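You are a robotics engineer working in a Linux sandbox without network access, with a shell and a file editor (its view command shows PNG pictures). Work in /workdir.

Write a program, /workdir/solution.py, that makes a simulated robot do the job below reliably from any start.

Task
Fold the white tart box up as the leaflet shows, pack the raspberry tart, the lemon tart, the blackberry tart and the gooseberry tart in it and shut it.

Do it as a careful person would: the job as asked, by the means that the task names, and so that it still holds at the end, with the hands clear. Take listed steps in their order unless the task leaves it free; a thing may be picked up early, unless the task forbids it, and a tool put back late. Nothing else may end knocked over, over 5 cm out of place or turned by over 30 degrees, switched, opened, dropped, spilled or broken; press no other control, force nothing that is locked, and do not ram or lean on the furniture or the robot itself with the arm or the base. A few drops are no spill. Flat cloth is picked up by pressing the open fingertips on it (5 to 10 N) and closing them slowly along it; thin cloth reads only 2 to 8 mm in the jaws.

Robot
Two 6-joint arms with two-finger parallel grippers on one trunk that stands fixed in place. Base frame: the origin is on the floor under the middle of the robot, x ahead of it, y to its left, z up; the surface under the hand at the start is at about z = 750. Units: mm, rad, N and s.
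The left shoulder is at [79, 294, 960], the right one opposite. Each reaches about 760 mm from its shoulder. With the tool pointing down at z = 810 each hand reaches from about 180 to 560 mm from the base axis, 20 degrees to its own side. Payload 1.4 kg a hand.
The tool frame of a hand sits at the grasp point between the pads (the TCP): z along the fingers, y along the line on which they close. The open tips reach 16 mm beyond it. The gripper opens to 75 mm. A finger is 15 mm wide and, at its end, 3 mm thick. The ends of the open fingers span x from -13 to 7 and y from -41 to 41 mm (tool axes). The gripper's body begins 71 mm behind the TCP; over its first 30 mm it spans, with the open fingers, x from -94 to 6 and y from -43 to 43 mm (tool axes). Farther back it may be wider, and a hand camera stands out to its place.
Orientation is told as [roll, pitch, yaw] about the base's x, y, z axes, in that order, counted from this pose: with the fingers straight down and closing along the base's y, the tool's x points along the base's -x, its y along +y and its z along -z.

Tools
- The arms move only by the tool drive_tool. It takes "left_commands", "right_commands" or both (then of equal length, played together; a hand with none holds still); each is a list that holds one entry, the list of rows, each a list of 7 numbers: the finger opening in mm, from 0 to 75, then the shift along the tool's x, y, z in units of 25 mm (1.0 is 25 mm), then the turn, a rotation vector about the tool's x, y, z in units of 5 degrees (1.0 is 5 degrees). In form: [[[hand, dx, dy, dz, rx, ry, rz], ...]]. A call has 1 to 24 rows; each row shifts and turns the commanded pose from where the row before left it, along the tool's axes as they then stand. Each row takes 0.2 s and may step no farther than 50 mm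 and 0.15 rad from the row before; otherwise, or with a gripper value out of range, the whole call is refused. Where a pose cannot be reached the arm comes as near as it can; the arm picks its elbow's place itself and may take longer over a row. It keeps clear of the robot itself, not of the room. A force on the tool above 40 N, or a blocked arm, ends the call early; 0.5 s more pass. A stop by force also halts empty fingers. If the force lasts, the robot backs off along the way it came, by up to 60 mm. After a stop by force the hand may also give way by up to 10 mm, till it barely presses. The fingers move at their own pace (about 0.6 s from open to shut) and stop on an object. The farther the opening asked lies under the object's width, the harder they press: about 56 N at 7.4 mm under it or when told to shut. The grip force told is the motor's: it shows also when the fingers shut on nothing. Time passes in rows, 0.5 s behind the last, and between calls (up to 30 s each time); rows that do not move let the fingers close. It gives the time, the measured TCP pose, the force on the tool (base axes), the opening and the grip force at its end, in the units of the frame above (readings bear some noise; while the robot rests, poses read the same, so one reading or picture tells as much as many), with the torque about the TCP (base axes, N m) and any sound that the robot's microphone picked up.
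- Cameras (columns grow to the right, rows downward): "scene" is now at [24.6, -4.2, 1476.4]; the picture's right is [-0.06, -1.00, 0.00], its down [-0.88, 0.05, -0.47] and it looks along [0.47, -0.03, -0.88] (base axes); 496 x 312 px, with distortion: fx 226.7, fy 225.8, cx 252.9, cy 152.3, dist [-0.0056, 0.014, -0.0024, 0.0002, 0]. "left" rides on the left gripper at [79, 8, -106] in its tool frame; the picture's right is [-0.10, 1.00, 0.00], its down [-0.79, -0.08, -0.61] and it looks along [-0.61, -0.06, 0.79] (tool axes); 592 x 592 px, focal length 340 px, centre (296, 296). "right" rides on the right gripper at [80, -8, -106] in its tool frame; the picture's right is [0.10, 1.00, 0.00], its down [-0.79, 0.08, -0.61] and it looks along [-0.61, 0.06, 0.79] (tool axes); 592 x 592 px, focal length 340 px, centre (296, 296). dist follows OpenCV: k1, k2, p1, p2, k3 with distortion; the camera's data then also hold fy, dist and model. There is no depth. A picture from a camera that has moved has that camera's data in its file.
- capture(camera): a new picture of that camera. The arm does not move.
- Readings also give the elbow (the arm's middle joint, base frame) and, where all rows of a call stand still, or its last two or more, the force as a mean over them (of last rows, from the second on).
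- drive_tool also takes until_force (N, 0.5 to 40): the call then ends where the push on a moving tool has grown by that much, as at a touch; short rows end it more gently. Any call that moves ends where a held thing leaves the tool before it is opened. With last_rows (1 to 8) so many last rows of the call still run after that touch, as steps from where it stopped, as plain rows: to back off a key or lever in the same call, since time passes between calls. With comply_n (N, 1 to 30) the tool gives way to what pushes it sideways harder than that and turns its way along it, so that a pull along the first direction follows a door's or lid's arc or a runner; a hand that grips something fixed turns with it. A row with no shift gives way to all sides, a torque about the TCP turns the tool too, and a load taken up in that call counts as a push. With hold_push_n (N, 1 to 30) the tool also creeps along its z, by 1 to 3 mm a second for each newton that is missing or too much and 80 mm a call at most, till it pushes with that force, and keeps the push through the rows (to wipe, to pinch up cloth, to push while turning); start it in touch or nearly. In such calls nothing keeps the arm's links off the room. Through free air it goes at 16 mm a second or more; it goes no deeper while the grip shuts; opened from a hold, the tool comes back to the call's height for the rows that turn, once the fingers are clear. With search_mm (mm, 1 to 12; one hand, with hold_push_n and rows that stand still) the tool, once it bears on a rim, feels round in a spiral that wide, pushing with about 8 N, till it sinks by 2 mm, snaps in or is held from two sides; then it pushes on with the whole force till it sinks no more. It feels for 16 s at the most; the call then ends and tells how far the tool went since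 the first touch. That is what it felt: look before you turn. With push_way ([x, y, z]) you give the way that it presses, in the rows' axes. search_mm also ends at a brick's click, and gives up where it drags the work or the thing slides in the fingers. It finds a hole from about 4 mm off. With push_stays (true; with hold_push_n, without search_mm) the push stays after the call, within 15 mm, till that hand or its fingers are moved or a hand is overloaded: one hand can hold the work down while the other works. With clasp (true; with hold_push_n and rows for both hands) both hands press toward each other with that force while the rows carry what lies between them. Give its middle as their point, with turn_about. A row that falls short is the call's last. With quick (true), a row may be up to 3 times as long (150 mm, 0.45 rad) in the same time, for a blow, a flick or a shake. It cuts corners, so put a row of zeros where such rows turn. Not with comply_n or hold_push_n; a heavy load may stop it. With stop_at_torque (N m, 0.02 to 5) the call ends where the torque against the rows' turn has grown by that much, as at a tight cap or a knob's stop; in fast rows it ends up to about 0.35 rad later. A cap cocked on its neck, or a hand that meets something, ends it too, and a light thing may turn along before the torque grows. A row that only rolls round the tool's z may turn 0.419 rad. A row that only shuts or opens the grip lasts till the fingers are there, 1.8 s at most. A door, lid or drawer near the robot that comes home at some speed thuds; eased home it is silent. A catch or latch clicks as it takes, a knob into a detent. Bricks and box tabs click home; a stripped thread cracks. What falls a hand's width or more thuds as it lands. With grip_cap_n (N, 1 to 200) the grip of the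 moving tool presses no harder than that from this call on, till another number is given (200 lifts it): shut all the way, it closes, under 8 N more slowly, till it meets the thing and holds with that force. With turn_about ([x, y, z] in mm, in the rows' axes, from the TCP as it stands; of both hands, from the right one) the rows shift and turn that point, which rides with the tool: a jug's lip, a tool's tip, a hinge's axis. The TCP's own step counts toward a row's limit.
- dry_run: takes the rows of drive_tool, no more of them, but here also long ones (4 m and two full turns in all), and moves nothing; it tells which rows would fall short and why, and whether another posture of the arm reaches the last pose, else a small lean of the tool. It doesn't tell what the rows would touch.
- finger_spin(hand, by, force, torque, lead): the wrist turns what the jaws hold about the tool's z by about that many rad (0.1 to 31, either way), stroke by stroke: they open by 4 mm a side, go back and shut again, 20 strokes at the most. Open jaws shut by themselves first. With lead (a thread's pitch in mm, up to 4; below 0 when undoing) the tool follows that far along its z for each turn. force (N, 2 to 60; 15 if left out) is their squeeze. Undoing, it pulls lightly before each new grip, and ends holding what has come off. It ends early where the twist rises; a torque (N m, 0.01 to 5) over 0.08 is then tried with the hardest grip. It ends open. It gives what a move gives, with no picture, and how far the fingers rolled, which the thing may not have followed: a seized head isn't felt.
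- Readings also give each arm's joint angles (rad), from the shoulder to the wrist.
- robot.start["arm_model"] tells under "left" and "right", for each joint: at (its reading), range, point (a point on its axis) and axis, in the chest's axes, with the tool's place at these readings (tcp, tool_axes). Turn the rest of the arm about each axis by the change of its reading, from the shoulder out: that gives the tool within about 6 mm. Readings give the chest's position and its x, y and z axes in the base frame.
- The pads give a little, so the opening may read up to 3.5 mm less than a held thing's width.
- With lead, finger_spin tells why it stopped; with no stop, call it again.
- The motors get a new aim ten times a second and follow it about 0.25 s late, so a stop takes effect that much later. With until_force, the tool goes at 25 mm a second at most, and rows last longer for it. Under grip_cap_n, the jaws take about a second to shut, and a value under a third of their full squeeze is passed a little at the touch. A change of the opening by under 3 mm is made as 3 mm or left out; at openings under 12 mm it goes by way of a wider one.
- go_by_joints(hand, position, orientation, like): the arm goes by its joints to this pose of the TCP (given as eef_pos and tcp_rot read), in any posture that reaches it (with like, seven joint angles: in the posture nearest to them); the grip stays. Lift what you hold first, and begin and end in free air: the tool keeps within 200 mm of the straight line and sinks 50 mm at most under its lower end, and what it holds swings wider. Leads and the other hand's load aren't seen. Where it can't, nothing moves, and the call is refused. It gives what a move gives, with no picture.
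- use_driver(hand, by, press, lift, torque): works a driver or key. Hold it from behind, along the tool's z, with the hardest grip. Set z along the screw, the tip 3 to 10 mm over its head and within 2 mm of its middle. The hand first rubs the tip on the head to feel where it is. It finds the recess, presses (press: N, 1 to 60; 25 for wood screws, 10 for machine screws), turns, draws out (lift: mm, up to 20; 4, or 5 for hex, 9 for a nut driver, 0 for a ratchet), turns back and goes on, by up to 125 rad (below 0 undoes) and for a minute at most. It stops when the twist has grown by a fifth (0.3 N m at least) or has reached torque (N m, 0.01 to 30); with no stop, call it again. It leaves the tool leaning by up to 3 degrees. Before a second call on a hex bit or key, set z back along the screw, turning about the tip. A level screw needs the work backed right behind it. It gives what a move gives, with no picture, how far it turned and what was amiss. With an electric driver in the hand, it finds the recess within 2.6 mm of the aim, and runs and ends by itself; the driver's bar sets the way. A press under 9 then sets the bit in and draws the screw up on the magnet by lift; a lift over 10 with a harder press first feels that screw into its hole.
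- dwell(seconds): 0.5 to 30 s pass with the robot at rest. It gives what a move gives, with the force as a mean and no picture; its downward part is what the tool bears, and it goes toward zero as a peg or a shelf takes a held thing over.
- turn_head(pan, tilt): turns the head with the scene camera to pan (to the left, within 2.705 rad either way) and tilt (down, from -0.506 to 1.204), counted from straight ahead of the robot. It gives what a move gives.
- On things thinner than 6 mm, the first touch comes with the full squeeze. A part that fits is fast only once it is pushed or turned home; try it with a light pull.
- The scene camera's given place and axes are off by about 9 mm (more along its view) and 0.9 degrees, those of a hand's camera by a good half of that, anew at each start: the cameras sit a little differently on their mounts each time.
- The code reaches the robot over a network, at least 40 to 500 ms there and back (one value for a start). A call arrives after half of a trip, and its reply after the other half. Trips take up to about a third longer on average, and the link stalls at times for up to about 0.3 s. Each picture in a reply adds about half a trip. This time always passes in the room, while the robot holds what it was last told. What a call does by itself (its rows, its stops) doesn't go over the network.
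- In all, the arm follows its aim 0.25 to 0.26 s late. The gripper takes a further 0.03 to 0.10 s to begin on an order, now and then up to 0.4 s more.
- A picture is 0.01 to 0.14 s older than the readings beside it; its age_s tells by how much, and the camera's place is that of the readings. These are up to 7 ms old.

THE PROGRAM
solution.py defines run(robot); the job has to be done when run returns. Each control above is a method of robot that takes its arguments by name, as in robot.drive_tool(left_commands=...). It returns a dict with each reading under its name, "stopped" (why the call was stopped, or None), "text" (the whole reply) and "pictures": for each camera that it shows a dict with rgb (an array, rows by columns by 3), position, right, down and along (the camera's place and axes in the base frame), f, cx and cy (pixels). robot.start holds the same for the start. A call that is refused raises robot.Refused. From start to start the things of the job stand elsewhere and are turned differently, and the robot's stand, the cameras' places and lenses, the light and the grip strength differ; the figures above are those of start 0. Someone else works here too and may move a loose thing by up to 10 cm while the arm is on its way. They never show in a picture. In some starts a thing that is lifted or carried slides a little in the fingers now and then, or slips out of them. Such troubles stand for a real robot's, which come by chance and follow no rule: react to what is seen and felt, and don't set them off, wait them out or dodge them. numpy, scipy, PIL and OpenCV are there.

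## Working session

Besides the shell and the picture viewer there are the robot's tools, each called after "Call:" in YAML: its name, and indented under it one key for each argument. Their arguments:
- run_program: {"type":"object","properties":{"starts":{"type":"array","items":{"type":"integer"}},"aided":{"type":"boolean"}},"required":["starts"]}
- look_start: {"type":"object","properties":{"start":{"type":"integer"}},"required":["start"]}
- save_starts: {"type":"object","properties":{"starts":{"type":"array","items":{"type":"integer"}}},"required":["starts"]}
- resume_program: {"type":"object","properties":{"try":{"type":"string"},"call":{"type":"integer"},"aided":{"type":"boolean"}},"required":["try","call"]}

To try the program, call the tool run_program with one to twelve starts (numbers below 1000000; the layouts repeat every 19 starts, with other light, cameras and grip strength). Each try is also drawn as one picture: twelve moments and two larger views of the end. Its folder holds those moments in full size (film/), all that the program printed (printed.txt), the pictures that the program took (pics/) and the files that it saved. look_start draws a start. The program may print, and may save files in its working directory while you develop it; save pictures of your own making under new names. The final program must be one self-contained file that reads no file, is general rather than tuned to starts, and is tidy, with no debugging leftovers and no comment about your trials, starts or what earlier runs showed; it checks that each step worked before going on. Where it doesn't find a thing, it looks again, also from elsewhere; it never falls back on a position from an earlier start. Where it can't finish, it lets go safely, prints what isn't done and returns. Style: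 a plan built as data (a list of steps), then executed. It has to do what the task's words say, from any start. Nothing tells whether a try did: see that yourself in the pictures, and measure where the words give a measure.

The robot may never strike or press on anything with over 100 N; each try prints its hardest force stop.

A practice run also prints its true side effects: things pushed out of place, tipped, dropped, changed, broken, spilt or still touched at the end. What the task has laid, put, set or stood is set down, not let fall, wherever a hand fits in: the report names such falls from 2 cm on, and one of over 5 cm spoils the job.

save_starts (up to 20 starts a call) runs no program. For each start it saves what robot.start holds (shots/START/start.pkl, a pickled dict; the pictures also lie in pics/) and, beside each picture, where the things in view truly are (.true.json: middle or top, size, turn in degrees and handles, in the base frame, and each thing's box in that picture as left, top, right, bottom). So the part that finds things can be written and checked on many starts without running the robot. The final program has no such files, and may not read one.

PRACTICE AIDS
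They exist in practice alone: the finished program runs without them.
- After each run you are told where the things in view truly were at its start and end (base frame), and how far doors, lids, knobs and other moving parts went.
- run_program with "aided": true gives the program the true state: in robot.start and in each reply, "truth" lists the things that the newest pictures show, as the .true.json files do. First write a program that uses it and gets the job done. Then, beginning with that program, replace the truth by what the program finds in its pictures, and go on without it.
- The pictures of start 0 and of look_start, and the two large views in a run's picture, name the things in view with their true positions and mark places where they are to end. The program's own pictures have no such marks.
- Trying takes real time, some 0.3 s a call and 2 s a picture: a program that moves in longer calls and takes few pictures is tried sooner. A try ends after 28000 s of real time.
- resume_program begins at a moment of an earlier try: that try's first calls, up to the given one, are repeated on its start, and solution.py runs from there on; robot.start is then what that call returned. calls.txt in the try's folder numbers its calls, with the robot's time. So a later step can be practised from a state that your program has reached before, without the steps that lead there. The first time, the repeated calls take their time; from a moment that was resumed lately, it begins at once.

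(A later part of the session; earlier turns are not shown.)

```bash
cd /workdir && cat crease.py && cat src/dev.py
```

```text
class Crease:
    def __init__(s, key, point, out, length, flip=False):
        s.key=key; s.p, s.u, s.L = np.r_[point, CARD], np.r_[out, 0.], length
        s.axis = np.cross(s.u, EZ)
        y = s.u * (-1 if flip else 1); s.side = -1 if flip else 1
        s.R = np.c_[np.cross(y, -EZ), y, -EZ]
    def pose(s, d, phi, w, z=0, push=0, jaws=None):
        R = about(s.axis, phi) @ s.R
        return Pose(s.p - d * s.u + z * EZ + R[:, 1] * s.side * w / 2, R, w if jaws is None else jaws, -push * EZ)
def geom(c, d, al, s=0):
    a = np.radians(al); x, z = d + c.L * np.cos(a), c.L * np.sin(a); w = np.sqrt(x * x + z * z - s * s)
    return np.degrees(np.arctan2(z, x) - np.arctan2(s, w)), w
def face(c,a,w,r=16,hand=None,press=0):
    return Pose(c.p-1.5*EZ+about(c.axis,a)@c.u*r,about(c.axis,(a if hand is None else hand)-90)@c.R,w,-press*EZ)
def load(rig,h,c):
    return (np.array(rig.reply[h+'_ft_torque'])@rig.box.rotation)@c.axis*-1
def hold(rig,h,t):
    rig.reply=rig.robot.dwell(seconds=t); rig.after([h])
def travel(rig,h,p,z=90):
    g=rig.goals[h]
    rig.go(h,g.but(tip=[*g.tip[:2],max(g.tip[2],z)],push=(0,0,0)),p.but(tip=[*p.tip[:2],max(p.tip[2],z)]),p,spin=8)
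def nick(rig,h,c,top=32,N=17,S=12,d=18):
    t=-3; from_truth(rig)
    travel(rig,h,c.pose(d, t, 75, 22)); rig.go(h, c.pose(d, t, 75, 5), speed=6, rest=2)
    rig.go(h, c.pose(d, t, 75), c.pose(d, t, 75, 0, N), speed=3, rest=1)
    d=10
    rig.go(h, *[c.pose(d+(w-59)/2, t, w, 0, N, w-1.5) for w in (71,67,63,59)], speed=99, rest=1, grip_cap_n=200)
    rig.go(h, *[c.pose(d, p, 59, 0, N, 0) for p in np.arange(t,3,.6)], speed=99, grip_cap_n=S)
    rig.go(h,*[c.pose(d,*geom(c,d,a),0,N,0) for a in np.arange(6,top+.1,2)],speed=99)
    hold(rig,h,4); p,w=geom(c,d,top)
    rig.go(h,c.pose(d,p,75,0,N),speed=99,rest=1); rig.go(h,c.pose(d,p,75,0,0),c.pose(d,p,75,8,0),c.pose(d,0,75,8,0),spin=5)
def bite(rig,h,c,al,z=4,S=30,top=86):
    from_truth(rig); D=c.L*np.sin(np.radians(al))-z
    span=lambda a: D/np.tan(np.radians(a))+3/np.sin(np.radians(a))
    def at(a,w,out=0,jaws=0):
        a=np.radians(a); return Pose(c.p+c.u*(c.L*np.cos(a)+1.5*np.sin(a)+out-w/2)+EZ*(c.L*np.sin(a)-3-D),c.R,jaws)
    rig.go(h,at(al,75,12,75),speed=5,rest=1)
    rig.go(h,at(al,span(al)),speed=4,rest=3,grip_cap_n=S)
    rig.go(h,*[at(a,span(a)) for a in np.arange(al,top+.1,2 if al<30 else 4)],speed=99,grip_cap_n=200)
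    return c.L-D
def let_go(rig,h,c,a0,b,r):
    rig.go(h,*[face(c,a,0,r) for a in np.linspace(a0,b,8)],face(c,b,60,r+2),face(c,b,60,r+2),face(c,b,60,r+2),face(c,90,60,r+2).but(shift=c.u*15*(b<70)),spin=8)
def overfold(rig,h,c,top,r):
    rig.go(h,*[face(c,a,0,r,press=3) for a in np.arange(90,top+.1,4)],speed=99)
    hold(rig,h,8); let_go(rig,h,c,top,top*.6+3,r); rig.go(h,rig.goals[h].but(tip=[*rig.goals[h].tip[:2],70]))
def wall(rig,h,c,top):
    nick(rig,h,c); r=bite(rig,h,c,16); hold(rig,h,3); let_go(rig,h,c,86,60,r)
    r=bite(rig,h,c,45,14); overfold(rig,h,c,top,r)
def margin(rig,h,poses,other=None):
    arm=rig.arms[h]; o=rig.arms[[x for x in HANDS if x!=h][0]]; q=arm.q; m=1e9
    ob=o.balls(o.q if other is None else other,20)
    for i,p in enumerate(poses):
        q=rig.joints_for(h,p,q) if i else first_joints(rig,h,p)
        if q is None: return -99,None
        m=min(m,np.degrees(arm.chain.room(q))*2,arm.body_gap(q,p.width)-30,gap_between(arm.balls(q,p.width),ob)-28)
    return m,q
def first_joints(rig,h,p):
    arm=rig.arms[h]; W=rig.box.world(p.tip)-rig.box.rotation@p.rotation[:,2]*180-arm.chain.points[0]
    q=rig.joints_for(h,p,np.array([np.arctan2(W[1],W[0]),.6,1.5,.9,1.57,0]))
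    if q is not None: q[5]=(q[5]+np.pi)%(2*np.pi)-np.pi
    return q
def reach_to(rig,h,p,z=90):
    """turns the hand the way that its wrist allows"""
    g=rig.goals[h]; arm=rig.arms[h]; a=g.but(tip=[*g.tip[:2],max(g.tip[2],z)],push=(0,0,0)); b=p.but(tip=[*p.tip[:2],max(p.tip[2],z)])
    qa,qb=rig.joints_for(h,a,arm.q),first_joints(rig,h,b); mid=[]
    if qb is None: raise Trouble('no reach')
    if qa is not None:
        for s in (1/3,2/3):
            P,R=arm.true_pose(qa+(qb-qa)*s); t=a.tip+(b.tip-a.tip)*s; mid.append(Pose(t,rig.box.rotation.T@R,a.width+(b.width-a.width)*s))
    rig.go(h,a,*mid,b,p,spin=7.5)
travel=reach_to
def ear_path(sx,sy,flip,top=140,r=32,z=33):
    P=[]
    for b in np.arange(0,top+1,10):
        R=about(EZ,b*sx*sy); P.append(Pose(np.array([86.5*sx,88*sy,z])+R@EY*sy*r,R@attitude(90+180*flip),0))
    return P
def ear(rig,h,sx,sy,top=140):
    from_truth(rig)
    m,P=max(((margin(rig,h,P)[0],P) for P in (ear_path(sx,sy,f,top) for f in (0,1))),key=lambda x:x[0]); say('ear margin',round(m))
    p=P[0].but(width=50,shift=EX*sx*8)
    travel(rig,h,p.but(shift=EZ*35)); rig.go(h,p,speed=7); rig.go(h,P[0],speed=3,rest=3,grip_cap_n=200)
    rig.go(h,*P,spin=6); hold(rig,h,7)
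    k=int(top*.6/10+.5); rig.go(h,*P[:k-1:-1],P[k].but(width=30),P[k].but(width=30),P[k].but(width=30,shift=EZ*40),spin=7,speed=15)
def pin(rig,h,tip,R,N=10,w=0):
    p=Pose(tip,R,w); travel(rig,h,p.but(shift=EZ*20)); rig.go(h,p,p.but(push=-N*EZ),speed=6,rest=1)
def unpin(rig,h,z=60):
    g=rig.goals[h].but(push=(0,0,0)); rig.go(h,g,g.but(shift=EZ*z),speed=12)
def front_point(g,u,r,off=3.5):
    """a point over the inner wall's outer face for the front wall's angle g and the upper creases' sum u"""
    d=lambda a:np.array([0,np.cos(np.radians(a)),np.sin(np.radians(a))])
    h0=np.array([0,91.6,1.5]); h1=h0+48.9*d(g); h2=h1+6.8*d(g+u/2)
    return h2+r*d(g+u)+off*d(g+u-90),h0,(h1+h2)/2
def front_push(g,u,r,Mg,Mu):
    p,h0,h1=front_point(g,u,r); A=np.array([[-(p-h)[2],(p-h)[1]] for h in (h0,h1)])
    return np.r_[0,np.linalg.solve(A.T@A+30*np.eye(2),A.T@[Mg,Mu])*1000]
def left_R(phi,flip=False): c=Crease('',[0,0],[0,1],1,flip); return about(c.axis,phi)@c.R
def dirv(a): return np.array([0,np.cos(np.radians(a)),np.sin(np.radians(a))])
def curl(rig,path,R,r=33,wait=5):
    P=[Pose(front_point(g,u,r)[0],R,0,dirv(g+u+90)*F) for g,u,F in path]
    rig.go('left',*P,speed=4); hold(rig,'left',wait)
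def raise_wall(rig,R,g0,r=38,top=93,wait=7):
    h='left'; at=lambda g,F:Pose(np.array([0,91.6,1.5])+dirv(g)*r+dirv(g-90)*3.5,R,0,dirv(g+90)*F)
    rig.go(h,Pose([0,175,25],R,0),Pose([0,160,5],R,0),Pose([0,130,4],R,0),speed=6)
    rig.go(h,*[at(g,min(g-g0,45)/6) for g in np.linspace(g0+6,top,8)],speed=4); hold(rig,h,wait)
    rig.go(h,at(70,3),at(50,0),Pose([0,160,40],R,0),Pose([0,200,90],R,0),speed=7)
def straddle(rig,path,r=34,phi=0,flip=True):
    h='right'; R=left_R(phi,flip); u=about(EX,phi)@EY; P=[]
    for g,up,F,w in path:
        p=front_point(g,up,r,2)[0]; P.append(Pose(p+u*w/2,R,w,-EZ*F))
    travel(rig,h,P[0].but(shift=EZ*25),110); rig.go(h,P[0],speed=5)
    rig.go(h,*P,speed=2.5,rest=2,grip_cap_n=200); rig.go(h,P[-1].but(width=0),rest=4)
import pickle
BOTH = REC = True
np.set_printoptions(linewidth=200, suppress=True, precision=1)
SHORT = {'right side': 'NS', 'left side': 'FS', 'right front ear': 'NFe', 'left front ear': 'FFe', 'right back ear': 'NBe', 'left back ear': 'FBe',
         'front wall': 'FW', 'wall top': 'WT', 'inner wall': 'IW', 'back wall': 'BW', 'lid': 'LID', 'right lid wing': 'NW', 'left lid wing': 'FWg', 'lid flap': 'FL'}
def say(*a):
    with open('log.txt', 'a') as f: print(*a, file=f)
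def tbox(r):
    t = [t for t in r.get('truth', []) if t['name'] == 'white tart box']
    return t[0] if t else None
def angles(r):
    return {SHORT[t['name'][15:]]: t['now'] for t in r.get('truth', []) if 'now' in t and t['name'][15:] in SHORT}
class Spy:
    def __init__(s, robot): s.r = robot; s.n = 0; s.start = robot.start; s.Refused = robot.Refused; s.last = robot.start
    def __getattr__(s, k):
        f = getattr(s.r, k)
        def g(*a, **kw):
            s.n += 1; s.last = f(*a, **kw); return s.last
        return g
def dev_after(self, hands):
    r = self.reply; b = tbox(r)
    if REC:
      with open('rec.pkl', 'ab') as f: pickle.dump(dict(n=self.robot.n, hands=hands, r={k: v for k, v in r.items() if k != 'pictures'}, q={h: a.q for h, a in self.arms.items()}, m={h: a.joints(r) for h, a in self.arms.items()}), f)
    o = f"#{self.robot.n}"
    for h in HANDS:
        g, w = self.goals[h], self.where(h)
        if h not in hands and (w.tip[2] > 60 or not BOTH): continue
        o += f" {h[0]} g{g.tip.round(0).astype(int).tolist()} e{(w.tip-g.tip).round(1).tolist()} w{w.width:.0f} F{self.force(h).round(0).astype(int).tolist()} r{np.degrees(rotvec(w.rotation@g.rotation.T)).round(0).astype(int).tolist()} M{(np.array(r[h+'_ft_torque'])@self.box.rotation*100).round().astype(int).tolist()} G{r[h+'_gripper_force']:.0f}".replace(', ', ',')
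    if b: o += f" B{int(b['centre'][0])},{int(b['centre'][1])},{int(b['centre'][2])},{int((b['yaw']) % 360 - 180)}" + (f" tilt{b['tilt']}" if b['tilt'] else '')
    o += ' ' + ' '.join(f"{k}{v:.0f}" for k, v in sorted(angles(r).items()) if abs(v) >= 1)
    snd = [l for l in r['text'].split('\n') if not l.startswith(('stops so far', 't:', 'left_', 'right_', 'chest', 'head pan', 'left joints allow', 'right joints allow', 'stopped'))]
    say(o, r['stopped'] or '', *snd); checkpoint(self, 'at', quiet=True)
Rig.after = dev_after
def dev_calibrate(rig, n=6):
    b = tbox(rig.robot.start); guess = Frame(b['centre'][0], b['centre'][1], np.radians(b['yaw'] - 180)); rig.set_box(guess)
    park = {h: Pose(rig.box.local([230, 400 * s, 930]), rig.box.rotation.T @ attitude(0), 75) for h, s in (('left', 1), ('right', -1))}
    rig.park = park
    rig.move({h: [park[h]] for h in HANDS}); rig.look('scene')
    rng = np.random.default_rng(1)
    for h in HANDS[::-1]:
        arm = rig.arms[h]; pics = []
        while len(pics) < n:
            T = np.array([rng.uniform(-60, 60), rng.uniform(-150, 60) if h == 'right' else rng.uniform(0, 120), 0])
            W = rig.box.world(T) - arm.chain.points[0]; az = np.degrees(np.arctan2(W[1], W[0]) - rig.box.values[2])
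            R = attitude(az, rng.uniform(0, 25)) @ DOWN @ attitude(np.linspace(-80, 80, n)[len(pics)], rng.uniform(-10, 15), rng.uniform(-20, 20))
            tip = T - R @ np.array([-0.3, 0, 0.95]) * rng.uniform(190, 300) - R @ np.array([79, 0, -122])
            if tip[2] < 40 or tip[0] > 90: continue
            try: qs = rig.rows_for(h, rig.fill(rig.goals[h], [Pose(tip, R, 75), park[h]], 35, 7))[1]
            except Trouble: continue
            if min(arm.body_gap(q, 75) for q, *_ in qs) < 45: continue
            rig.go(h, Pose(tip, R, 75)); v = rig.look(h); pics.append(v.rgb)
            f = fit_camera(v, rig.box.world(BLANK_EDGES[0]), BLANK_EDGES[1] @ rig.box.rotation.T, 0.12)
            if f and f[3] > 0.7: arm.add_sighting(arm.joints(rig.reply), f, rig.box)
        arm.tips = v, find_finger_tips(pics), rig.reply[h + '_width']
        rig.go(h, park[h])
    rig.set_box(calibrate(list(rig.arms.values()), rig.box, guess))
    for h in HANDS: rig.goals[h] = rig.where(h)
    checkpoint(rig, 'cal')
import base64, io
RESUME = None
class _P(pickle.Pickler):
    def persistent_id(s, o): return 'spy' if isinstance(o, Spy) else None
    def reducer_override(s, o):
        if isinstance(o, type) and o.__name__ in globals() and globals()[o.__name__] is o and o.__module__ == __name__:
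            return eval, (f"__import__('builtins').DEVG['{o.__name__}']",)
        return NotImplemented
import builtins; builtins.DEVG = globals()
def checkpoint(rig, name, extra=None, quiet=False):
    reply = rig.reply; rig.reply = {k: v for k, v in reply.items() if k != 'pictures'}
    for a in rig.arms.values():
        if a.tips is not None: a.tips[0].rgb = None
    f = io.BytesIO(); _P(f).dump((rig, rig.robot.n, extra)); rig.reply = reply
    open(f'ck_{name}_{rig.robot.n}.pkl', 'wb').write(f.getvalue())
    if not quiet: say('== checkpoint', name, rig.robot.n)
def restore(robot):
    spy = Spy(robot)
    class U(pickle.Unpickler):
        def persistent_load(s, pid): return spy
    rig, spy.n, extra = U(io.BytesIO(base64.b64decode(RESUME))).load()
    if not hasattr(rig, 'goals'):
        rig.trim = {h: np.zeros(3) for h in HANDS}; rig.goals = {h: Pose(EZ, DOWN) for h in HANDS}; rig.goals = {h: rig.where(h) for h in HANDS}; rig.park = {h: Pose(*p, 75) for h, p in rig.park.items()}
    for a in rig.arms.values():
        if not hasattr(a, 'lead'): a.lead = np.zeros(6)
    return rig, extra
def from_truth(rig):
    b = tbox(rig.reply) or tbox(rig.robot.last)
    if not b: return
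    rig.set_box(Frame(b['centre'][0], b['centre'][1], np.radians(b['yaw'] - 180)))
```

```bash
cd /workdir && cat sim.py && cat s7.py && cat src/c_arm.py && cat mkx.py && cat fake.py
```

```text
"""own offline stand-in (mujoco) for trying motions; not the real simulator"""
import mujoco, numpy as np, pickle, cv2, runpy, os, sys
from scipy.spatial.transform import Rotation as Ro
f=lambda v:' '.join('%.6g'%x for x in np.ravel(v))
def rect(x0,x1,y0,y1): return [(x0,y0),(x1,y0),(x1,y1),(x0,y1)]
mir=lambda P:[(-x,y) for x,y in P]
FE=[(89.5,88),(134,88),(134,127),(124,147.2),(89.5,147.2)]; BE=[(89.5,-88),(134,-88),(134,-124),(124,-144.6),(89.5,-144.6)]
WG=[(81.5,-147),(97,-153),(110,-168),(123,-192),(123,-291),(83,-308),(81.5,-308)]
# name: parent, hinge point, outward, crease length, polygon
PAN={'FS':('B',(86.5,0),(1,0),176,rect(86.5,135.6,-88,88)),'NS':('B',(-86.5,0),(-1,0),176,rect(-135.6,-86.5,-88,88)),
 'FFe':('FS',(110,88),(0,1),45,FE),'NFe':('NS',(-110,88),(0,1),45,mir(FE)),'FBe':('FS',(110,-88),(0,-1),45,BE),'NBe':('NS',(-110,-88),(0,-1),45,mir(BE)),
 'FW':('B',(0,91.6),(0,1),173,rect(-86.5,86.5,91.6,140.5)),'WT':('FW',(0,140.5),(0,1),168,rect(-84,84,140.5,147.3)),'IW':('WT',(0,147.3),(0,1),168,[(-84,147.3),(84,147.3),(81.3,193.6),(-81.3,193.6)]),
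 'BW':('B',(0,-91.7),(0,-1),173,rect(-86.5,86.5,-140.8,-91.7)),'LID':('BW',(0,-140.8),(0,-1),163,rect(-81.5,81.5,-314,-140.8)),
 'FWg':('LID',(81.5,-230),(1,0),161,WG),'NW':('LID',(-81.5,-230),(-1,0),161,mir(WG)),'FL':('LID',(0,-314),(0,-1),152,[(-76,-314),(76,-314),(66,-355),(-66,-355)])}
LONG={'NS':'right side','FS':'left side','NFe':'right front ear','FFe':'left front ear','NBe':'right back ear','FBe':'left back ear','FW':'front wall','WT':'wall top','IW':'inner wall','BW':'back wall','LID':'lid','NW':'right lid wing','FWg':'left lid wing','FL':'lid flap'}
class Sim:
    class Refused(Exception): pass
    def __init__(s,G,box=(350,-206,-19),ang={},rest={},mu=1.,mut=.5,muc=.4,k=.33,err=0,seed=0,imp=150,rho=170,latched=False):
        s.G=G; st=pickle.load(open('/workdir/shots/14/start.pkl','rb')); s.ch={h:G['Chain'](st,h) for h in ('left','right')}; C=G['Chain']
        rng=np.random.default_rng(seed); s.off={h:err*rng.normal(size=6)*[.0015,.001,.001,.003,.003,.003] for h in s.ch}
        meshes=''; 
        def mesh(n,P):
            nonlocal meshes; meshes+=f'<mesh name="{n}" vertex="{f(np.array(P)/1e3)}"/>'
        def panel(n,P):
            mesh(n,[(x,y,z) for x,y in P for z in (-1.5,1.5)]); o=f'<geom name="{n}" type="mesh" mesh="{n}" density="{rho}" friction="{muc}" contype="1" conaffinity="1"/>'
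            for c,(par,p,u,L,Q) in PAN.items():
                if par==n: o+=f'<body name="{c}"><joint name="{c}" pos="{f([p[0]/1e3,p[1]/1e3,0])}" axis="{f([u[1],-u[0],0])}" stiffness="{k*L/176}" damping="{.003*L/176}" armature="2e-5"/>{panel(c,Q)}</body>'
            return o
        world=f'<geom name="table" type="plane" size="2 2 1" pos="0 0 .75" friction="{mut}" priority="1"/><body name="B" pos="{f([box[0]/1e3,box[1]/1e3,.7516])}" euler="0 0 {np.radians(box[2])}"><freejoint/>{panel("B",rect(-86.5,86.5,-91.7,91.6))}</body>'
        act=eq=pairs=''; kp=1/(C.GIVE+C.HIDDEN_GIVE); I=[.3,.3,.15,.01,.01,.004]
        for sg,nm in ((1,'a'),(-1,'b')):
            sec=lambda z,x0,x1,t:[(x,sg*y,16-z) for x in (x0,x1) for y in (0,t)]
            mesh('t'+nm,sec(0,-4,6,2)+sec(20,-20,6,5.2)); mesh('m'+nm,sec(20,-20,6,5.2)+sec(40,-40,6,10)); mesh('u'+nm,sec(40,-40,6,10)+sec(66,-94,6,18)+sec(87,-94,6,19))
        for h,c in s.ch.items():
            o=''
            for i in range(6):
                o+=f'<body gravcomp="1"><inertial pos="{f(c.points[i]/1e3)}" mass=".01" diaginertia="1e-5 1e-5 1e-5"/><joint name="{h}{i}" pos="{f(c.points[i]/1e3)}" axis="{f(c.axes[i])}" ref="{c.at[i]}" armature="{I[i]}" damping="{kp[i]*.07}" frictionloss="{C.FRICTION[i]/C.GIVE[i]}" solreffriction=".004 1" solimpfriction=".99 .99 .001"/>'
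                act+=f'<position joint="{h}{i}" kp="{kp[i]}"/>'
            g=f'contype="2" conaffinity="1" priority="2" friction="{mu}" mass=".02"'
            o+=f'<body name="{h}" gravcomp="1" pos="{f(c.tcp/1e3)}" quat="{f(Ro.from_matrix(c.tool).as_quat()[[3,0,1,2]])}"><geom name="{h}palm" type="box" pos="-.044 0 -.086" size=".05 .043 .015" {g}/><geom name="{h}motor" type="box" pos="-.044 0 -.14" size=".031 .031 .04" {g}/><geom name="{h}cam" type="box" pos=".08 0 -.11" size=".015 .015 .015" {g}/>'
            for sg,nm in ((1,'a'),(-1,'b')):
                o+=f'<body gravcomp="1"><joint name="{h}{nm}" type="slide" axis="0 {sg} 0" range="0 .0375" armature=".5" damping="60" frictionloss="1.5" solreffriction=".004 1" solimpfriction=".99 .99 .001"/>'+''.join(f'<geom name="{h}{p}{nm}" type="mesh" mesh="{p}{nm}" {g}/>' for p in 'tmu')+'</body>'
                pairs+=f'<pair geom1="table" geom2="{h}t{nm}" friction="1.3 1.3"/>'
            world+=o+'</body>'*7; eq+=f'<joint joint1="{h}a" joint2="{h}b" solref=".004 1" solimp=".99 .99 .001"/>'
        for h in s.ch: act+=f'<position joint="{h}a" kp="30400" forcerange="-112 112"/>'
        eq+='<connect name="latch" body1="IW" body2="B" anchor="0 .194 0" active="false" solref=".02 1"/>'
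        s.m=m=mujoco.MjModel.from_xml_string(f'<mujoco><compiler angle="radian"/><option timestep=".002" cone="elliptic" impratio="{imp}" integrator="implicitfast"/><default><geom solref=".004 1" solimp=".97 .995 .001"/><pair solref=".004 1" solimp=".97 .995 .001"/></default><asset>{meshes}</asset><worldbody>{world}</worldbody><contact>{pairs}<exclude body1="B" body2="IW"/><exclude body1="FW" body2="IW"/></contact><equality>{eq}</equality><actuator>{act}</actuator></mujoco>')
        m.eq_data[2][3:6]=[0,.0848,.002]
        s.d=d=mujoco.MjData(m); s.ja=np.array([m.joint(n).qposadr[0] for n in PAN]); s.aa={h:np.array([m.joint(f'{h}{i}').qposadr[0] for i in range(6)]) for h in s.ch}; s.ga={h:m.joint(h+'a').qposadr[0] for h in s.ch}
        for n,a in zip(PAN,s.ja): d.qpos[a]=np.radians(ang.get(n,0)); m.qpos_spring[a]=np.radians(rest.get(n,ang.get(n,0)))
        d.eq_active[2]=latched; s.cmd={}; s.q={}; s.w={}; s.cap={}; s.hist=[]; s.films=[]; s.sound=''
        for j,(h,c) in enumerate(s.ch.items()):
            s.cmd[h]=np.array([230.,400-800*j,930]),G['DOWN']; s.q[h]=c.inverse(*s.cmd[h],c.at); d.qpos[s.aa[h]]=s.q[h]; s.w[h]=75; s.cap[h]=200; d.qpos[s.ga[h]]=d.qpos[s.ga[h]+1]=.0375
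        s.peak=0; s.every=0; s.wait(.3); s.start=dict(st,**s.reply())
        for h in s.ch:
            pic=dict(st['pictures'][h]); p0,r0=G['read_pose'](st,h); p,r=G['read_pose'](s.start,h); T=r@r0.T
            pic['position']=p+T@(pic['position']-p0)
            for k_ in ('right','down','along'): pic[k_]=T@pic[k_]
            s.start['pictures']=dict(s.start['pictures'],**{h:pic})
    def tick(s):
        m,d=s.m,s.d; s.hist.append(({h:q.copy() for h,q in s.q.items()},dict(s.w),{h:d.qpos[s.ga[h]]*2e3 for h in s.ch})); s.hist=s.hist[-14:]
        q,w,_=s.hist[-min(10,len(s.hist))]; old=s.hist[0][2]
        for j,h in enumerate(s.ch):
            d.ctrl[6*j:6*j+6]=q[h]+s.off[h]; now=d.qpos[s.ga[h]]*2e3; t=w[h] if w[h]>0 else -5.4
            m.actuator_forcerange[12+j,0]=-2*min(s.cap[h],56)
            if s.cap[h]<56 and s.slow.get(h): t=max(t,old[h]-s.cap[h]/7.6-.4)
            elif s.cap[h]<56 and d.actuator_force[12+j]<-1.9*s.cap[h] and abs(old[h]-now)<1: s.slow[h]=1
            if w[h]>now: s.slow[h]=0
            d.ctrl[12+j]=t/2e3
        mujoco.mj_step(m,d,10)
        a=d.qpos[s.ja]; r=m.qpos_spring[s.ja]; t=.6*a-.05*np.clip(a/.3,-1,1); r+=np.where(t>r,t-r,np.where(a<r-.05,a+.05-r,0))*.02/3; m.qpos_spring[s.ja]=r
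        A=s.angles()
        if not d.eq_active[2] and A['FW']>80 and A['WT']+A['IW']>172: d.eq_active[2]=1; s.sound='click'
        if s.every and round(d.time/.02)%round(s.every/.02)==0: s.snap()
    slow={}
    def wait(s,t):
        for _ in range(round(t/.02)): s.tick()
    def angles(s): return dict(zip(PAN,np.degrees(s.d.qpos[s.ja])))
    def contacts(s,h=None):
        o=[]; F=np.zeros(6)
        for i,c in enumerate(s.d.contact):
            n=s.m.geom(c.geom1).name,s.m.geom(c.geom2).name; mujoco.mj_contactForce(s.m,s.d,i,F)
            if F[0]>.01: o.append((n,c.pos*1e3,c.frame.reshape(3,3).T@F[:3],np.hypot(F[1],F[2])/F[0]))
        return o
    def wrench(s,h,p):
        F=np.zeros(3); M=np.zeros(3)
        for n,x,fo,_ in s.contacts():
            sg=n[1].startswith(h)-n[0].startswith(h); F+=sg*fo; M+=sg*np.cross(x-p,fo)/1e3
        return F,M
    def reply(s,stopped=None):
        d=s.d; r={'stopped':stopped,'text':s.sound,'t':d.time,'pictures':{}}; s.sound=''; del r['pictures']; C=s.G['Chain']
        for j,(h,c) in enumerate(s.ch.items()):
            q=d.qpos[s.aa[h]]-s.off[h]+d.actuator_force[6*j:6*j+6]*C.HIDDEN_GIVE; p,R=c.forward(q)[:2]; F,M=s.wrench(h,p)
            r.update({h+'_eef_pos':p,h+'_tcp_rot':Ro.from_matrix(R@s.G['DOWN']).as_euler('xyz'),h+'_joint angles':np.insert(q,2,0),h+'_width':max(d.qpos[s.ga[h]]*2e3,0),h+'_contact_force':F,h+'_ft_torque':M,h+'_gripper_force':max(-d.actuator_force[12+j]/2,0)})
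        R=d.body('B').xmat.reshape(3,3)
        r['truth']=[dict(name='white tart box',centre=d.body('B').xpos*1e3,yaw=np.degrees(np.arctan2(R[1,0],R[0,0]))+180,tilt=round(np.degrees(np.arccos(min(R[2,2],1)))))]+[dict(name='white tart box '+LONG[k],now=v) for k,v in s.angles().items()]
        return r
    def drive_tool(s,left_commands=None,right_commands=None,grip_cap_n=None,**o):
        R={h:c[0] for h,c in (('left',left_commands),('right',right_commands)) if c}; turn=s.G['turn']; s.wait(.1)
        if grip_cap_n:
            for h in R: s.cap[h]=grip_cap_n
        for i in range(len(next(iter(R.values())))):
            a=dict(s.q); b={}
            for h in R:
                row=np.array(R[h][i]); p,r=s.cmd[h]; s.cmd[h]=p+r@row[1:4]*25,r@turn(row[4:]*np.radians(5)); b[h]=s.ch[h].inverse(*s.cmd[h],a[h]); s.w[h]=row[0]
            for k in range(10):
                for h in R: s.q[h]=a[h]+(b[h]-a[h])*(k+1)/10
                s.tick()
            F=max(np.linalg.norm(s.wrench(h,0)[0]) for h in s.ch); s.peak=max(s.peak,F)
        s.wait(.5); return s.reply()
    def dwell(s,seconds): s.wait(seconds); return s.reply()
    def capture(s,camera): s.wait(.3); return dict(s.reply(),pictures=s.start['pictures'])
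    def touch(s):
        o={}
        for n,x,F,sl in s.contacts():
            if 'table' not in n or n[1] not in list(PAN)+['B']: o[n]=o.get(n,0)+F
        return ' '.join(f"{a.replace('right','r.').replace('left','l.')}/{b.replace('right','r.').replace('left','l.')}{np.linalg.norm(F):.0f}" for (a,b),F in o.items() if np.linalg.norm(F)>.5)
    views=[(0,0)]; centre=(0,60,40); zoom=1.; size=(200,300)
    def snap(s):
        m,d=s.m,s.d
        if not hasattr(s,'fr'): R=d.body('B').xmat.reshape(3,3).copy(); s.fr=d.body('B').xpos*1e3,R
        ims=[]
        for az,el in s.views:
            V=(Ro.from_euler('z',az,degrees=True)*Ro.from_euler('x',-el,degrees=True)).as_matrix(); im=np.full((*s.size,3),255,np.uint8); L=[]
            for g in range(1,m.ngeom):
                P=m.mesh_vert[m.mesh_vertadr[m.geom_dataid[g]]:][:m.mesh_vertnum[m.geom_dataid[g]]] if m.geom_type[g]==7 else np.array([[x,y,z] for x in(-1,1) for y in(-1,1) for z in(-1,1)])*m.geom_size[g]
                P=(((P@d.geom_xmat[g].reshape(3,3).T+d.geom_xpos[g])*1e3-s.fr[0])@s.fr[1]-s.centre)@V; n=m.geom(g).name
                col=(200,0,0) if n[:4]=='left' else (0,0,220) if n[:5]=='right' else (0,150,0) if n[-1]=='e' else (0,140,220) if n in('FWg','NW','FL') else (170,170,170) if n in ('FS','NS') else (0,0,0)
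                cv2.polylines(im,[cv2.convexHull(((P[:,[0,2]]*[1,-1]*s.zoom+np.array(s.size[::-1])/2)*8).astype(np.int32))],True,col,1,cv2.LINE_AA,3)
            ims.append(im)
        im=np.vstack(ims); cv2.putText(im,'%.1f'%d.time,(2,12),0,.45,(0,0,0),1); cv2.rectangle(im,(0,0),im.shape[1::-1],(120,120,120)); s.films.append(im)
    def show(s,cols=6):
        from mont import mont; mont(s.films,'/workdir/v/a.png',cols)
def load(quiet=False):
    import glob
    src='\n\n'.join(open('/workdir/'+x).read() for x in sorted(glob.glob('src/[a-z]_*.py',root_dir='/workdir'))+['src/dev.py','crease.py']); G={'__name__':'__main__'}; exec(compile(src,'sol','exec'),G)
    G['checkpoint']=lambda *a,**k:None; G['REC']=False; G['say']=(lambda *a:None) if quiet else (lambda *a:print(*a,'|',G['SIM'].touch())); return G
def make(G,**k):
    S=G['SIM']=Sim(G,**k); rig=G['Rig'](G['Spy'](S))
    for a in rig.arms.values(): a.errors=a.errors*0
    G['from_truth'](rig); rig.goals={h:rig.where(h) for h in rig.goals}; rig.park={h:p for h,p in rig.goals.items()}; return S,rig
def pmap(fn,jobs):
    import multiprocessing as mp
    with mp.get_context('fork').Pool(2) as p: return p.starmap(fn,jobs,1)
from sim import *
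G=load(); globals().update(G); h='right'
S,rig=make(G,box=(390,-250,5),ang={'FS':76,'NS':74,'FFe':82,'NFe':82,'FBe':82,'NBe':82,'WT':41,'IW':41,'FW':52})
S.centre=(0,90,50); S.views=[(90,0)]; S.zoom=1.6; S.size=(170,200)
def straddle(rig,path,r=34,phi=0,flip=False):
    h='right'; R=left_R(phi,flip); u=about(EX,phi)@EY; P=[]
    for g,up,F,w in path:
        p=front_point(g,up,r,2)[0]; P.append(Pose(p+u*w/2,R,w,-EZ*F))
    travel(rig,h,P[0].but(shift=EZ*25),110); rig.go(h,P[0],speed=5); S.every=.8
    rig.go(h,*P,speed=2.5,rest=2,grip_cap_n=200); rig.go(h,P[-1].but(width=0),rest=4)
straddle(rig,[(52,78,0,75),(55,105,5,75),(70,118,8,62),(84,135,8,45),(90,155,5,28),(90,175,2,13)],phi=-12)
S.show(7)
def hand_balls(width):
    """The hand as balls (x, y, z, radius) in the tool frame."""
    finger = [(1, 1, 12, 4), (-3, 2, 0, 7), (-1, 4, -16, 7), (-16, 4, -14, 8), (-2, 6, -34, 9), (-22, 7, -32, 10),
              (-38, 7, -36, 9), (-3, 10, -54, 10), (-28, 10, -54, 12), (-56, 10, -54, 11), (-84, 10, -60, 11)]
    balls = [(x, side * (y + width / 2), z, r) for x, y, z, r in finger for side in (-1, 1)]
    balls += [(x, y, -80, 17) for x in (-10, -44, -78) for y in (-28, 0, 28)]
    balls += [(-44, 0, z, 31) for z in (-112, -140, -168)] + [(79, 0, -112, 21), (45, 0, -120, 9), (15, 0, -122, 9)]
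    return np.array(balls, float)


def gap_between(a, b):
    """The least distance between two sets of balls."""
    return (np.linalg.norm(a[:, None, :3] - b[None, :, :3], axis=2) - a[:, None, 3] - b[None, :, 3]).min()


class Arm:
    """One arm: its command, and the errors between what its motors read and where it truly is."""

    # Joint offsets, sag of three joints per N m, turn and shift of the camera on its mount.
    PRIOR = np.r_[np.zeros(6), 0.0012, 0.0016, 0.0065, np.zeros(6)]
    SPREAD = np.r_[np.full(6, 0.035), 0.0007, 0.0007, 0.002, np.full(3, 0.007), np.full(3, 4.0)]
    TIP_CORNER = np.array([5.9, 1.7, 15.7])

    def __init__(self, start, hand):
        self.hand, self.chain = hand, Chain(start, hand)
        self.errors = self.PRIOR.copy()
        self.command = read_pose(start, hand)
        self.q, self.lead = self.joints(start), np.zeros(6)
        view = View(start["pictures"][hand])
        position, rotation = self.command
        self.mount = rotation.T @ (view.position - position), rotation.T @ view.rotation
        self.sightings, self.touches, self.tips = [], [], None

    def joints(self, reply):
        q = np.array(reply[self.hand + "_joint angles"])[Chain.JOINTS]
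        exact = self.chain.inverse(*read_pose(reply, self.hand), q)
        return q if exact is None else exact

    def bend(self, weight, errors):
        return errors[:6] + np.r_[0, errors[6:9], 0, 0] * weight

    def true_pose(self, q, errors=None, weight=None):
        errors = self.errors if errors is None else errors
        weight = self.chain.weight(q) if weight is None else weight
        return self.chain.forward(q + self.bend(weight, errors))[:2]

    def camera_on(self, pose, errors=None):
        errors = self.errors if errors is None else errors
        return pose[0] + pose[1] @ (self.mount[0] + errors[12:]), pose[1] @ self.mount[1] @ turn(errors[9:12])

    def solve(self, position, rotation, q):
        """The motor angles that truly put the TCP at this pose, or None."""
        bend = self.bend(self.chain.weight(q), self.errors)
        true = self.chain.inverse(position, rotation, q + bend)
        return None if true is None else true - self.bend(self.chain.weight(true - bend), self.errors)

    def balls(self, q, width):
        """The hand, wrist and forearm as balls in the base frame."""
        position, rotation, points, _ = self.chain.forward(q + self.errors[:6])
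        balls = hand_balls(width)
        balls[:, :3] = balls[:, :3] @ rotation.T + position
        links = [np.r_[points[2] + (points[3] - points[2]) * share, 42] for share in np.linspace(0, 1, 7)]
        return np.vstack([balls, np.r_[points[4], 42], np.r_[(points[3] + points[4]) / 2, 40]] + links)

    def body_gap(self, q, width):
        """How far the hand and wrist are from the robot's platform and from the arms' feet."""
        x, y, z, radius = self.balls(q, width)[:-7].T
        platform = np.hypot(np.maximum(x - 146, 0), np.maximum(z - 835, 0))
        foot = np.hypot(np.maximum(np.hypot(x - 60, np.abs(y) - 300) - 40, 0), np.maximum(z - 990, 0))
        return (np.minimum(platform, foot) - radius).min()

    def misfits(self, errors, box):
        """Everything that was seen and felt against the model, in standard deviations."""
        parts = [(errors - self.PRIOR) / self.SPREAD]
        for q, weight, position, rotation, whiten in self.sightings:
            p, r = self.camera_on(self.true_pose(q, errors, weight), errors)
            parts.append(whiten @ np.r_[rotvec((box.rotation @ rotation).T @ r), box.local(p) - position])
        for q, weight, corner, z in self.touches:
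            p, r = self.true_pose(q, errors, weight)
            parts.append([((p + r @ corner)[2] - z) / 0.7])
        if self.tips is not None:
            view, pixels, width = self.tips
            corners = np.array([self.TIP_CORNER * [1, side, 1] + [0, side * width / 2, 0] for side in (-1, 1)])
            parts.append((view.project(corners, self.camera_on((np.zeros(3), np.eye(3)), errors)) - pixels).ravel() / 1.0)
        return np.concatenate(parts)

    def add_sighting(self, q, fit, box):
        position, rotation, covariance, _ = fit
        to_box = np.eye(6)
        to_box[3:, 3:] = box.rotation.T
        covariance = to_box @ covariance @ to_box.T + np.diag([0.003 ** 2] * 3 + [0.8 ** 2] * 3)
        whiten = np.linalg.inv(np.linalg.cholesky(covariance))
        self.sightings.append((q, self.chain.weight(q), box.local(position), box.rotation.T @ rotation, whiten))


def calibrate(arms, box, guess):
    """Fits both arms' errors and the blank's place to all sightings; gives the blank's frame."""
    spread = np.array([10.0, 10.0, 0.03])

    def misfits(x):
        frame = Frame(*x[30:])
        return np.concatenate([arm.misfits(x[15 * i:15 * i + 15], frame) for i, arm in enumerate(arms)]
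                              + [(x[30:] - guess.values) / spread])

    x = np.concatenate([arm.errors for arm in arms] + [box.values])
    x = least_squares(misfits, x, x_scale=np.r_[Arm.SPREAD, Arm.SPREAD, spread], loss="soft_l1", f_scale=2.0, max_nfev=12).x
    for i, arm in enumerate(arms):
        arm.errors = x[15 * i:15 * i + 15]
    return Frame(*x[30:])
"""mkx.py [run-glob checkpoint]: builds solution.py from src + dev + exp.py"""
import sys,glob,base64
s='\n\n'.join(open(f).read() for f in sorted(glob.glob('src/[a-z]_*.py'))+['src/dev.py','exp.py'])
if len(sys.argv)>2:
    f=sorted(glob.glob(f'runs/{sys.argv[1]}*/ck_'+(f'at_{sys.argv[2]}.pkl' if sys.argv[2].isdigit() else f'{sys.argv[2]}_*.pkl')))[-1]; print(f)
    s+=f"\nRESUME={base64.b64encode(open(f,'rb').read())!r}\n"
open('solution.py','w').write(s); compile(s,'s','exec')
"""kinematic stand-in: checks reach and arm-arm clearance of a resumed experiment"""
import runpy,sys,os,numpy as np,pickle,traceback
G=runpy.run_path('solution.py'); g=G['run'].__globals__
os.makedirs('/tmp/fk',exist_ok=True); os.chdir('/tmp/fk'); open('log.txt','w')
class Fake:
    class Refused(Exception): pass
    start={}
    def rep(s):
        r={'text':'','stopped':None,'t':0}
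        for h,a in s.rig.arms.items():
            p,R=a.chain.forward(a.q)[:2]
            r[h+'_eef_pos']=p; r[h+'_tcp_rot']=g['Rotation'].from_matrix(R@g['DOWN']).as_euler('xyz'); r[h+'_joint angles']=np.insert(a.q,2,0)
            r[h+'_width']=s.rig.goals[h].width; r[h+'_contact_force']=[0,0,0]; r[h+'_gripper_force']=0; r[h+'_ft_torque']=[0,0,0]
        return r
    def __getattr__(s,k): return lambda **kw: s.rep()
F=Fake(); old=g['restore']
def restore(robot):
    rig,e=old(robot); F.rig=rig; return rig,e
import collections; g['angles']=lambda r:collections.defaultdict(lambda:30.); g['restore']=restore; g['checkpoint']=lambda *a,**k:None
Rig=g['Rig']; rows_for=Rig.rows_for; pend={}
def rf(self,hand,poses):
    o=rows_for(self,hand,poses); pend[hand]=o; return o
Rig.rows_for=rf
def after(self,hands):
    self.reply=F.rep(); n=len(pend[hands[0]][0]); worst=1e9; low=1e9
    for i in range(n):
        B=[a.balls(pend[h][1][i][0],pend[h][0][i][0]) if h in hands else a.balls(a.q,self.goals[h].width) for h,a in self.arms.items()]
        worst=min(worst,g['gap_between'](*B)); low=min([low]+[(b[4:,2]-b[4:,3]).min()-750 for b,h in zip(B,self.arms) if not self.goals[h].push.any()])
    body=min(self.arms[h].body_gap(x[0],40) for h in hands for x in pend[h][1])
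    if worst<30 or low<-1 or body<30: print('call',self.robot.n,hands,'gap',round(worst),'low',round(low),'body',round(body))
if 'drag' in g:
    od=g['drag']
    def nd(rig,h,x,y,th,*a,**k): od(rig,h,x,y,th,*a,**k); rig.set_box(g['Frame'](x,y,np.radians(th)))
    g['drag']=nd
Rig.after=after; Rig.look=lambda s,c: s.robot.capture(camera=c)
try: G['run'](F); print('fake ok')
except Exception as e: print('FAKE FAIL',repr(e),[f'{f.name}:{f.line[:80]}' for f in traceback.extract_tb(e.__traceback__)[1:-2]][-3:])
```

```bash
cd /workdir && cat src/b_vision.py && ls runs shots start0/pics && cat lg last.py crop.py mont.py
```

```text
# The box frame has its origin on the table under the middle of the base, X across the box and away
# from the robot, Y toward the double front wall, Z up.
HALF_OUTLINE = [
    (0, 193.6), (30.5, 193.6), (32.5, 196.4), (62, 196.4), (64, 193.6), (81.3, 193.6), (84, 147.3), (84, 140.7),
    (89.5, 140.7), (89.5, 147.2), (124, 147.2), (134, 127), (134, 88), (135.6, 88), (135.6, -88), (134, -88),
    (134, -124), (124, -144.6), (89.5, -144.6), (82.5, -144.6), (82.5, -147), (90, -148.7), (97, -153),
    (110, -168), (123, -192), (123, -291), (83, -308), (81.5, -314), (76, -314), (66, -355), (0, -355)]
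OUTLINE = np.array(HALF_OUTLINE + [(-x, y) for x, y in HALF_OUTLINE[::-1]], float)
SLOTS = [np.array([(x, 82.5), (x + 36, 82.5), (x + 36, 86.7), (x, 86.7)]) for x in (-65, 29)]


def edge_samples(polygon, step=4.0):
    """Points along a polygon that runs clockwise round the card, and their normals away from the card."""
    points, normals = [], []
    for a, b in zip(polygon, np.roll(polygon, -1, 0)):
        length = np.linalg.norm(b - a)
        if length >= 8:
            along = (b - a) / length
            for s in np.linspace(2, length - 2, max(2, int(length / step))):
                points.append(np.r_[a + along * s, CARD])
                normals.append([-along[1], along[0], 0])
    return np.array(points), np.array(normals)


BLANK_EDGES = [np.concatenate(parts) for parts in zip(*map(edge_samples, [OUTLINE] + SLOTS))]


class View:
    """A picture and the pose of its camera."""

    def __init__(self, picture):
        self.rgb = np.ascontiguousarray(picture["rgb"])
        self.focal = np.array([picture["f"], picture.get("fy", picture["f"])])
        self.centre = np.array([picture["cx"], picture["cy"]])
        self.dist = np.array(picture.get("dist", np.zeros(5)), float)
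        self.position = np.array(picture["position"], float)
        self.rotation = orthonormal(np.array([picture["right"], picture["down"], picture["along"]]).T)
        self.size = np.array(self.rgb.shape[1::-1])

    def project(self, points, pose=None):
        position, rotation = pose or (self.position, self.rotation)
        local = (points - position) @ rotation
        depth = np.maximum(local[..., 2], 1e-3)
        x, y = local[..., 0] / depth, local[..., 1] / depth
        if self.dist.any():
            k1, k2, p1, p2, k3 = self.dist
            r2 = np.minimum(x * x + y * y, 3.0)
            k = 1 + r2 * (k1 + r2 * (k2 + r2 * k3))
            x, y = x * k + 2 * p1 * x * y + p2 * (r2 + 2 * x * x), y * k + p1 * (r2 + 2 * y * y) + 2 * p2 * x * y
        return np.stack([x, y], -1) * self.focal + self.centre

    def rays(self, pixels):
        xy = (np.asarray(pixels, float) - self.centre) / self.focal
        if self.dist.any():
            xy = cv2.undistortPoints(xy.reshape(-1, 1, 2), np.eye(3), self.dist).reshape(xy.shape)
        return np.concatenate([xy, np.ones(xy.shape[:-1] + (1,))], -1) @ self.rotation.T

    def on_level(self, pixels, z):
        rays = self.rays(pixels)
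        return self.position + rays * ((z - self.position[2]) / rays[..., 2])[..., None]

    def inside(self, pixels, border=4):
        return ((pixels > border) & (pixels < self.size - 1 - border)).all(-1)

    def whiteness(self, blur=0.8):
        """High on the card, low on the wood."""
        return np.log(cv2.GaussianBlur(self.rgb[..., 2].astype(np.float32), (0, 0), blur) + 20)

    def dark(self):
        """Where the black parts of the robot are."""
        value = self.rgb.max(2)
        mask = (value < 0.5 * np.percentile(value, 75)).astype(np.uint8)
        return cv2.dilate(cv2.morphologyEx(mask, cv2.MORPH_OPEN, np.ones((7, 7))), np.ones((9, 9))) > 0


class Frame:
    """Where the box lies on the table."""

    def __init__(self, x, y, yaw):
        self.values = np.array([x, y, yaw], float)
        self.origin, self.rotation = np.array([x, y, TABLE]), turn([0, 0, yaw])

    def world(self, points):
        return np.asarray(points, float) @ self.rotation.T + self.origin

    def local(self, points):
        return (np.asarray(points, float) - self.origin) @ self.rotation


def image_edges(view, pose, points, normals, hidden):
    """The pixels of edge points, their outward normals in the picture, and which of them can be seen."""
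    pixels = view.project(points, pose)
    along = view.project(points + 0.5 * np.cross(normals, EZ), pose) - pixels
    across = np.c_[-along[:, 1], along[:, 0]] / (np.linalg.norm(along, axis=1)[:, None] + 1e-9)
    across *= np.sign((across * (view.project(points + 0.5 * normals, pose) - pixels)).sum(1))[:, None]
    seen = view.inside(pixels)
    seen[seen] = ~hidden[pixels[seen, 1].astype(int), pixels[seen, 0].astype(int)]
    return pixels, across, seen


def nearest_steps(white, pixels, across, reach):
    """The strongest step from card to wood within reach of each pixel, and a weight for it."""
    offsets = np.arange(-reach - 1, reach + 1.01, 0.25)
    line = pixels[:, None] + across[:, None] * offsets[None, :, None]
    profile = map_coordinates(white, [line[..., 1], line[..., 0]], order=1, mode="nearest")
    steps = profile[:, :-8] - profile[:, 8:]
    best, height = steps.argmax(1), steps.max(1)
    weight = np.clip(height / 0.12, 0, 1) * (height > 0.035) * (best > 0) * (best < steps.shape[1] - 1)
    return pixels + across * offsets[4:-4][best][:, None], weight


def fit_camera(view, points, normals, span):
    """The pose of a hand's camera from known card edges, its covariance, and the share of edges that fit."""
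    white, hidden = view.whiteness(), view.dark()
    pixels, across, seen = image_edges(view, None, points, normals, hidden)
    if seen.sum() < 40:
        return None
    smooth = cv2.GaussianBlur(white, (0, 0), 3)
    slope = np.stack([cv2.Sobel(smooth, cv2.CV_32F, 1, 0), cv2.Sobel(smooth, cv2.CV_32F, 0, 1)], -1) / 8
    steps = np.arange(-span, span + 1e-6, 0.012)
    grid = np.stack(np.meshgrid(steps, steps, steps[::2][np.abs(steps[::2]) < 0.06]), -1).reshape(-1, 3)
    local = (points[seen] - view.position) @ view.rotation @ Rotation.from_rotvec(grid).as_matrix()
    trial = np.clip(local[..., :2] / local[..., 2:] * view.focal + view.centre, 0, view.size - 1).astype(int)
    score = np.clip(-(slope[trial[..., 1], trial[..., 0]] * across[seen]).sum(-1), -0.012, 0.012).sum(1)
    prior = np.diag([1 / 0.05 ** 2] * 3 + [1 / 8.0 ** 2] * 3)
    best = None
    for _ in range(3):
        first = grid[score.argmax()]
        score[np.linalg.norm(grid - first, axis=1) < 0.035] = -np.inf
        position, rotation = view.position.copy(), view.rotation @ turn(first)
        for reach in (14, 10, 8, 6, 4, 3, 2.5, 2.5):
            pixels, across_now, seen_now = image_edges(view, (position, rotation), points, normals, hidden)
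            normal = across_now[seen_now]
            found, weight = nearest_steps(white, pixels[seen_now], normal, reach)
            for _ in range(3):
                local = (points[seen_now] - position) @ rotation
                miss = ((local[:, :2] / local[:, 2:] * view.focal + view.centre - found) * normal).sum(1)
                pull = np.c_[normal, -(normal * local[:, :2]).sum(1) / local[:, 2]] * view.focal[0] / local[:, 2:]
                jac = np.c_[np.cross(pull, local), -pull @ rotation.T]
                trust = weight / (1 + (4 * miss / reach) ** 2)
                information = jac.T @ (jac * trust[:, None]) + prior
                away = np.r_[rotvec(view.rotation.T @ rotation), position - view.position]
                step = -np.linalg.solve(information, jac.T @ (trust * miss) + prior @ away)
                position, rotation = position + step[3:], rotation @ turn(step[:3])
        share = ((np.abs(miss) < 1.1) & (weight > 0)).sum() / max(seen_now.sum(), 40)
        if best is None or share > best[3]:
            best = position, rotation, 4 * np.linalg.inv(information), share
        if share > 0.85:
            break
    return best


def find_finger_tips(pictures):
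    """The pixels of the two open finger tips, from pictures with changing backgrounds."""
    value = np.median([cv2.GaussianBlur(p.max(2).astype(np.float32), (0, 0), 0.6) for p in pictures], 0)
    tips = []
    for left in (140, 330):
        window = cv2.resize(value[210:330, left:left + 120], None, fx=4, fy=4, interpolation=cv2.INTER_LINEAR)
        level = (np.percentile(window, 4) + np.percentile(window, 70)) / 2
        _, labels = cv2.connectedComponents((window < level).astype(np.uint8))
        lowest = labels[-1][labels[-1] > 0]
        if not len(lowest):
            return None
        rows, columns = np.nonzero(labels == np.bincount(lowest).argmax())
        if rows.min() < 8:
            return None
        tips.append([left + (columns[rows <= rows.min() + 10].mean() - 1.5) / 4, 210 + (rows.min() - 2) / 4])
    return np.array(tips)
runs:
002_start0
003_start0
004_start0
004_start7
005_start0
006_start0
007_start0
008_start0
009_start0
010_start0
011_start0
012_start0
013_start0
014_start0
015_start0
016_start0
017_start0
018_start0
019_start0
020_start0
021_start0
022_start0
023_start14
024_start0
025_start14
026_start14
027_start14
028_start14
029_start14
030_start14
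031_start14
032_start14
033_start14
034_start14
035_start14

shots:
0
1
10
11
12
13
14
15
16
17
18
2
3
4
5
6
7
8
9

start0/pics:
000_left.json
000_left.png
000_right.json
000_right.png
000_scene.json
000_scene.png
#!/bin/bash
d=$(ls -d /workdir/runs/${2}* | tail -1); echo $d; tail -n ${1:-60} $d/log.txt | cut -c1-${W:-200}; tail -5 $d/printed.txt 2>/dev/null | cut -c1-300
import sys,glob,os
from mont import mont
d=sorted(glob.glob('runs/*'))[-1] if len(sys.argv)<4 else sorted(glob.glob('runs/'+sys.argv[3]))[-1]
fs=sorted(glob.glob(d+'/pics/*.png'))[-int(sys.argv[1]):]
mont(fs,'v/a.png',min(4,len(fs)),float(sys.argv[2]))
import sys,glob,cv2
from mont import mont
n,x0,y0,x1,y1=map(int,sys.argv[1:6]); sc=float(sys.argv[6])
d=sorted(glob.glob('runs/*'))[-1]; fs=sorted(glob.glob(d+'/pics/*t.png'))[-n:]
mont([cv2.imread(f)[y0:y1,x0:x1] for f in fs],'v/a.png',int(sys.argv[7]) if len(sys.argv)>7 else 2,sc)
import sys, cv2, numpy as np
def mont(files, out, cols, scale=1.0, labels=True):
    ims=[cv2.imread(f) if isinstance(f,str) else f for f in files]
    ims=[cv2.resize(i,None,fx=scale,fy=scale,interpolation=cv2.INTER_CUBIC if scale>1 else cv2.INTER_AREA) for i in ims]
    h=max(i.shape[0] for i in ims); w=max(i.shape[1] for i in ims)
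    rows=(len(ims)+cols-1)//cols
    M=np.zeros((rows*h,cols*w,3),np.uint8)
    for k,i in enumerate(ims):
        M[k//cols*h:k//cols*h+i.shape[0],k%cols*w:k%cols*w+i.shape[1]]=i
        if labels and isinstance(files[k],str):
            cv2.putText(M,files[k][-26:],(k%cols*w+3,k//cols*h+14),0,0.45,(255,0,255),1)
    cv2.imwrite(out,M)
if __name__=='__main__':
    mont(sys.argv[4:],sys.argv[1],int(sys.argv[2]),float(sys.argv[3]))
```

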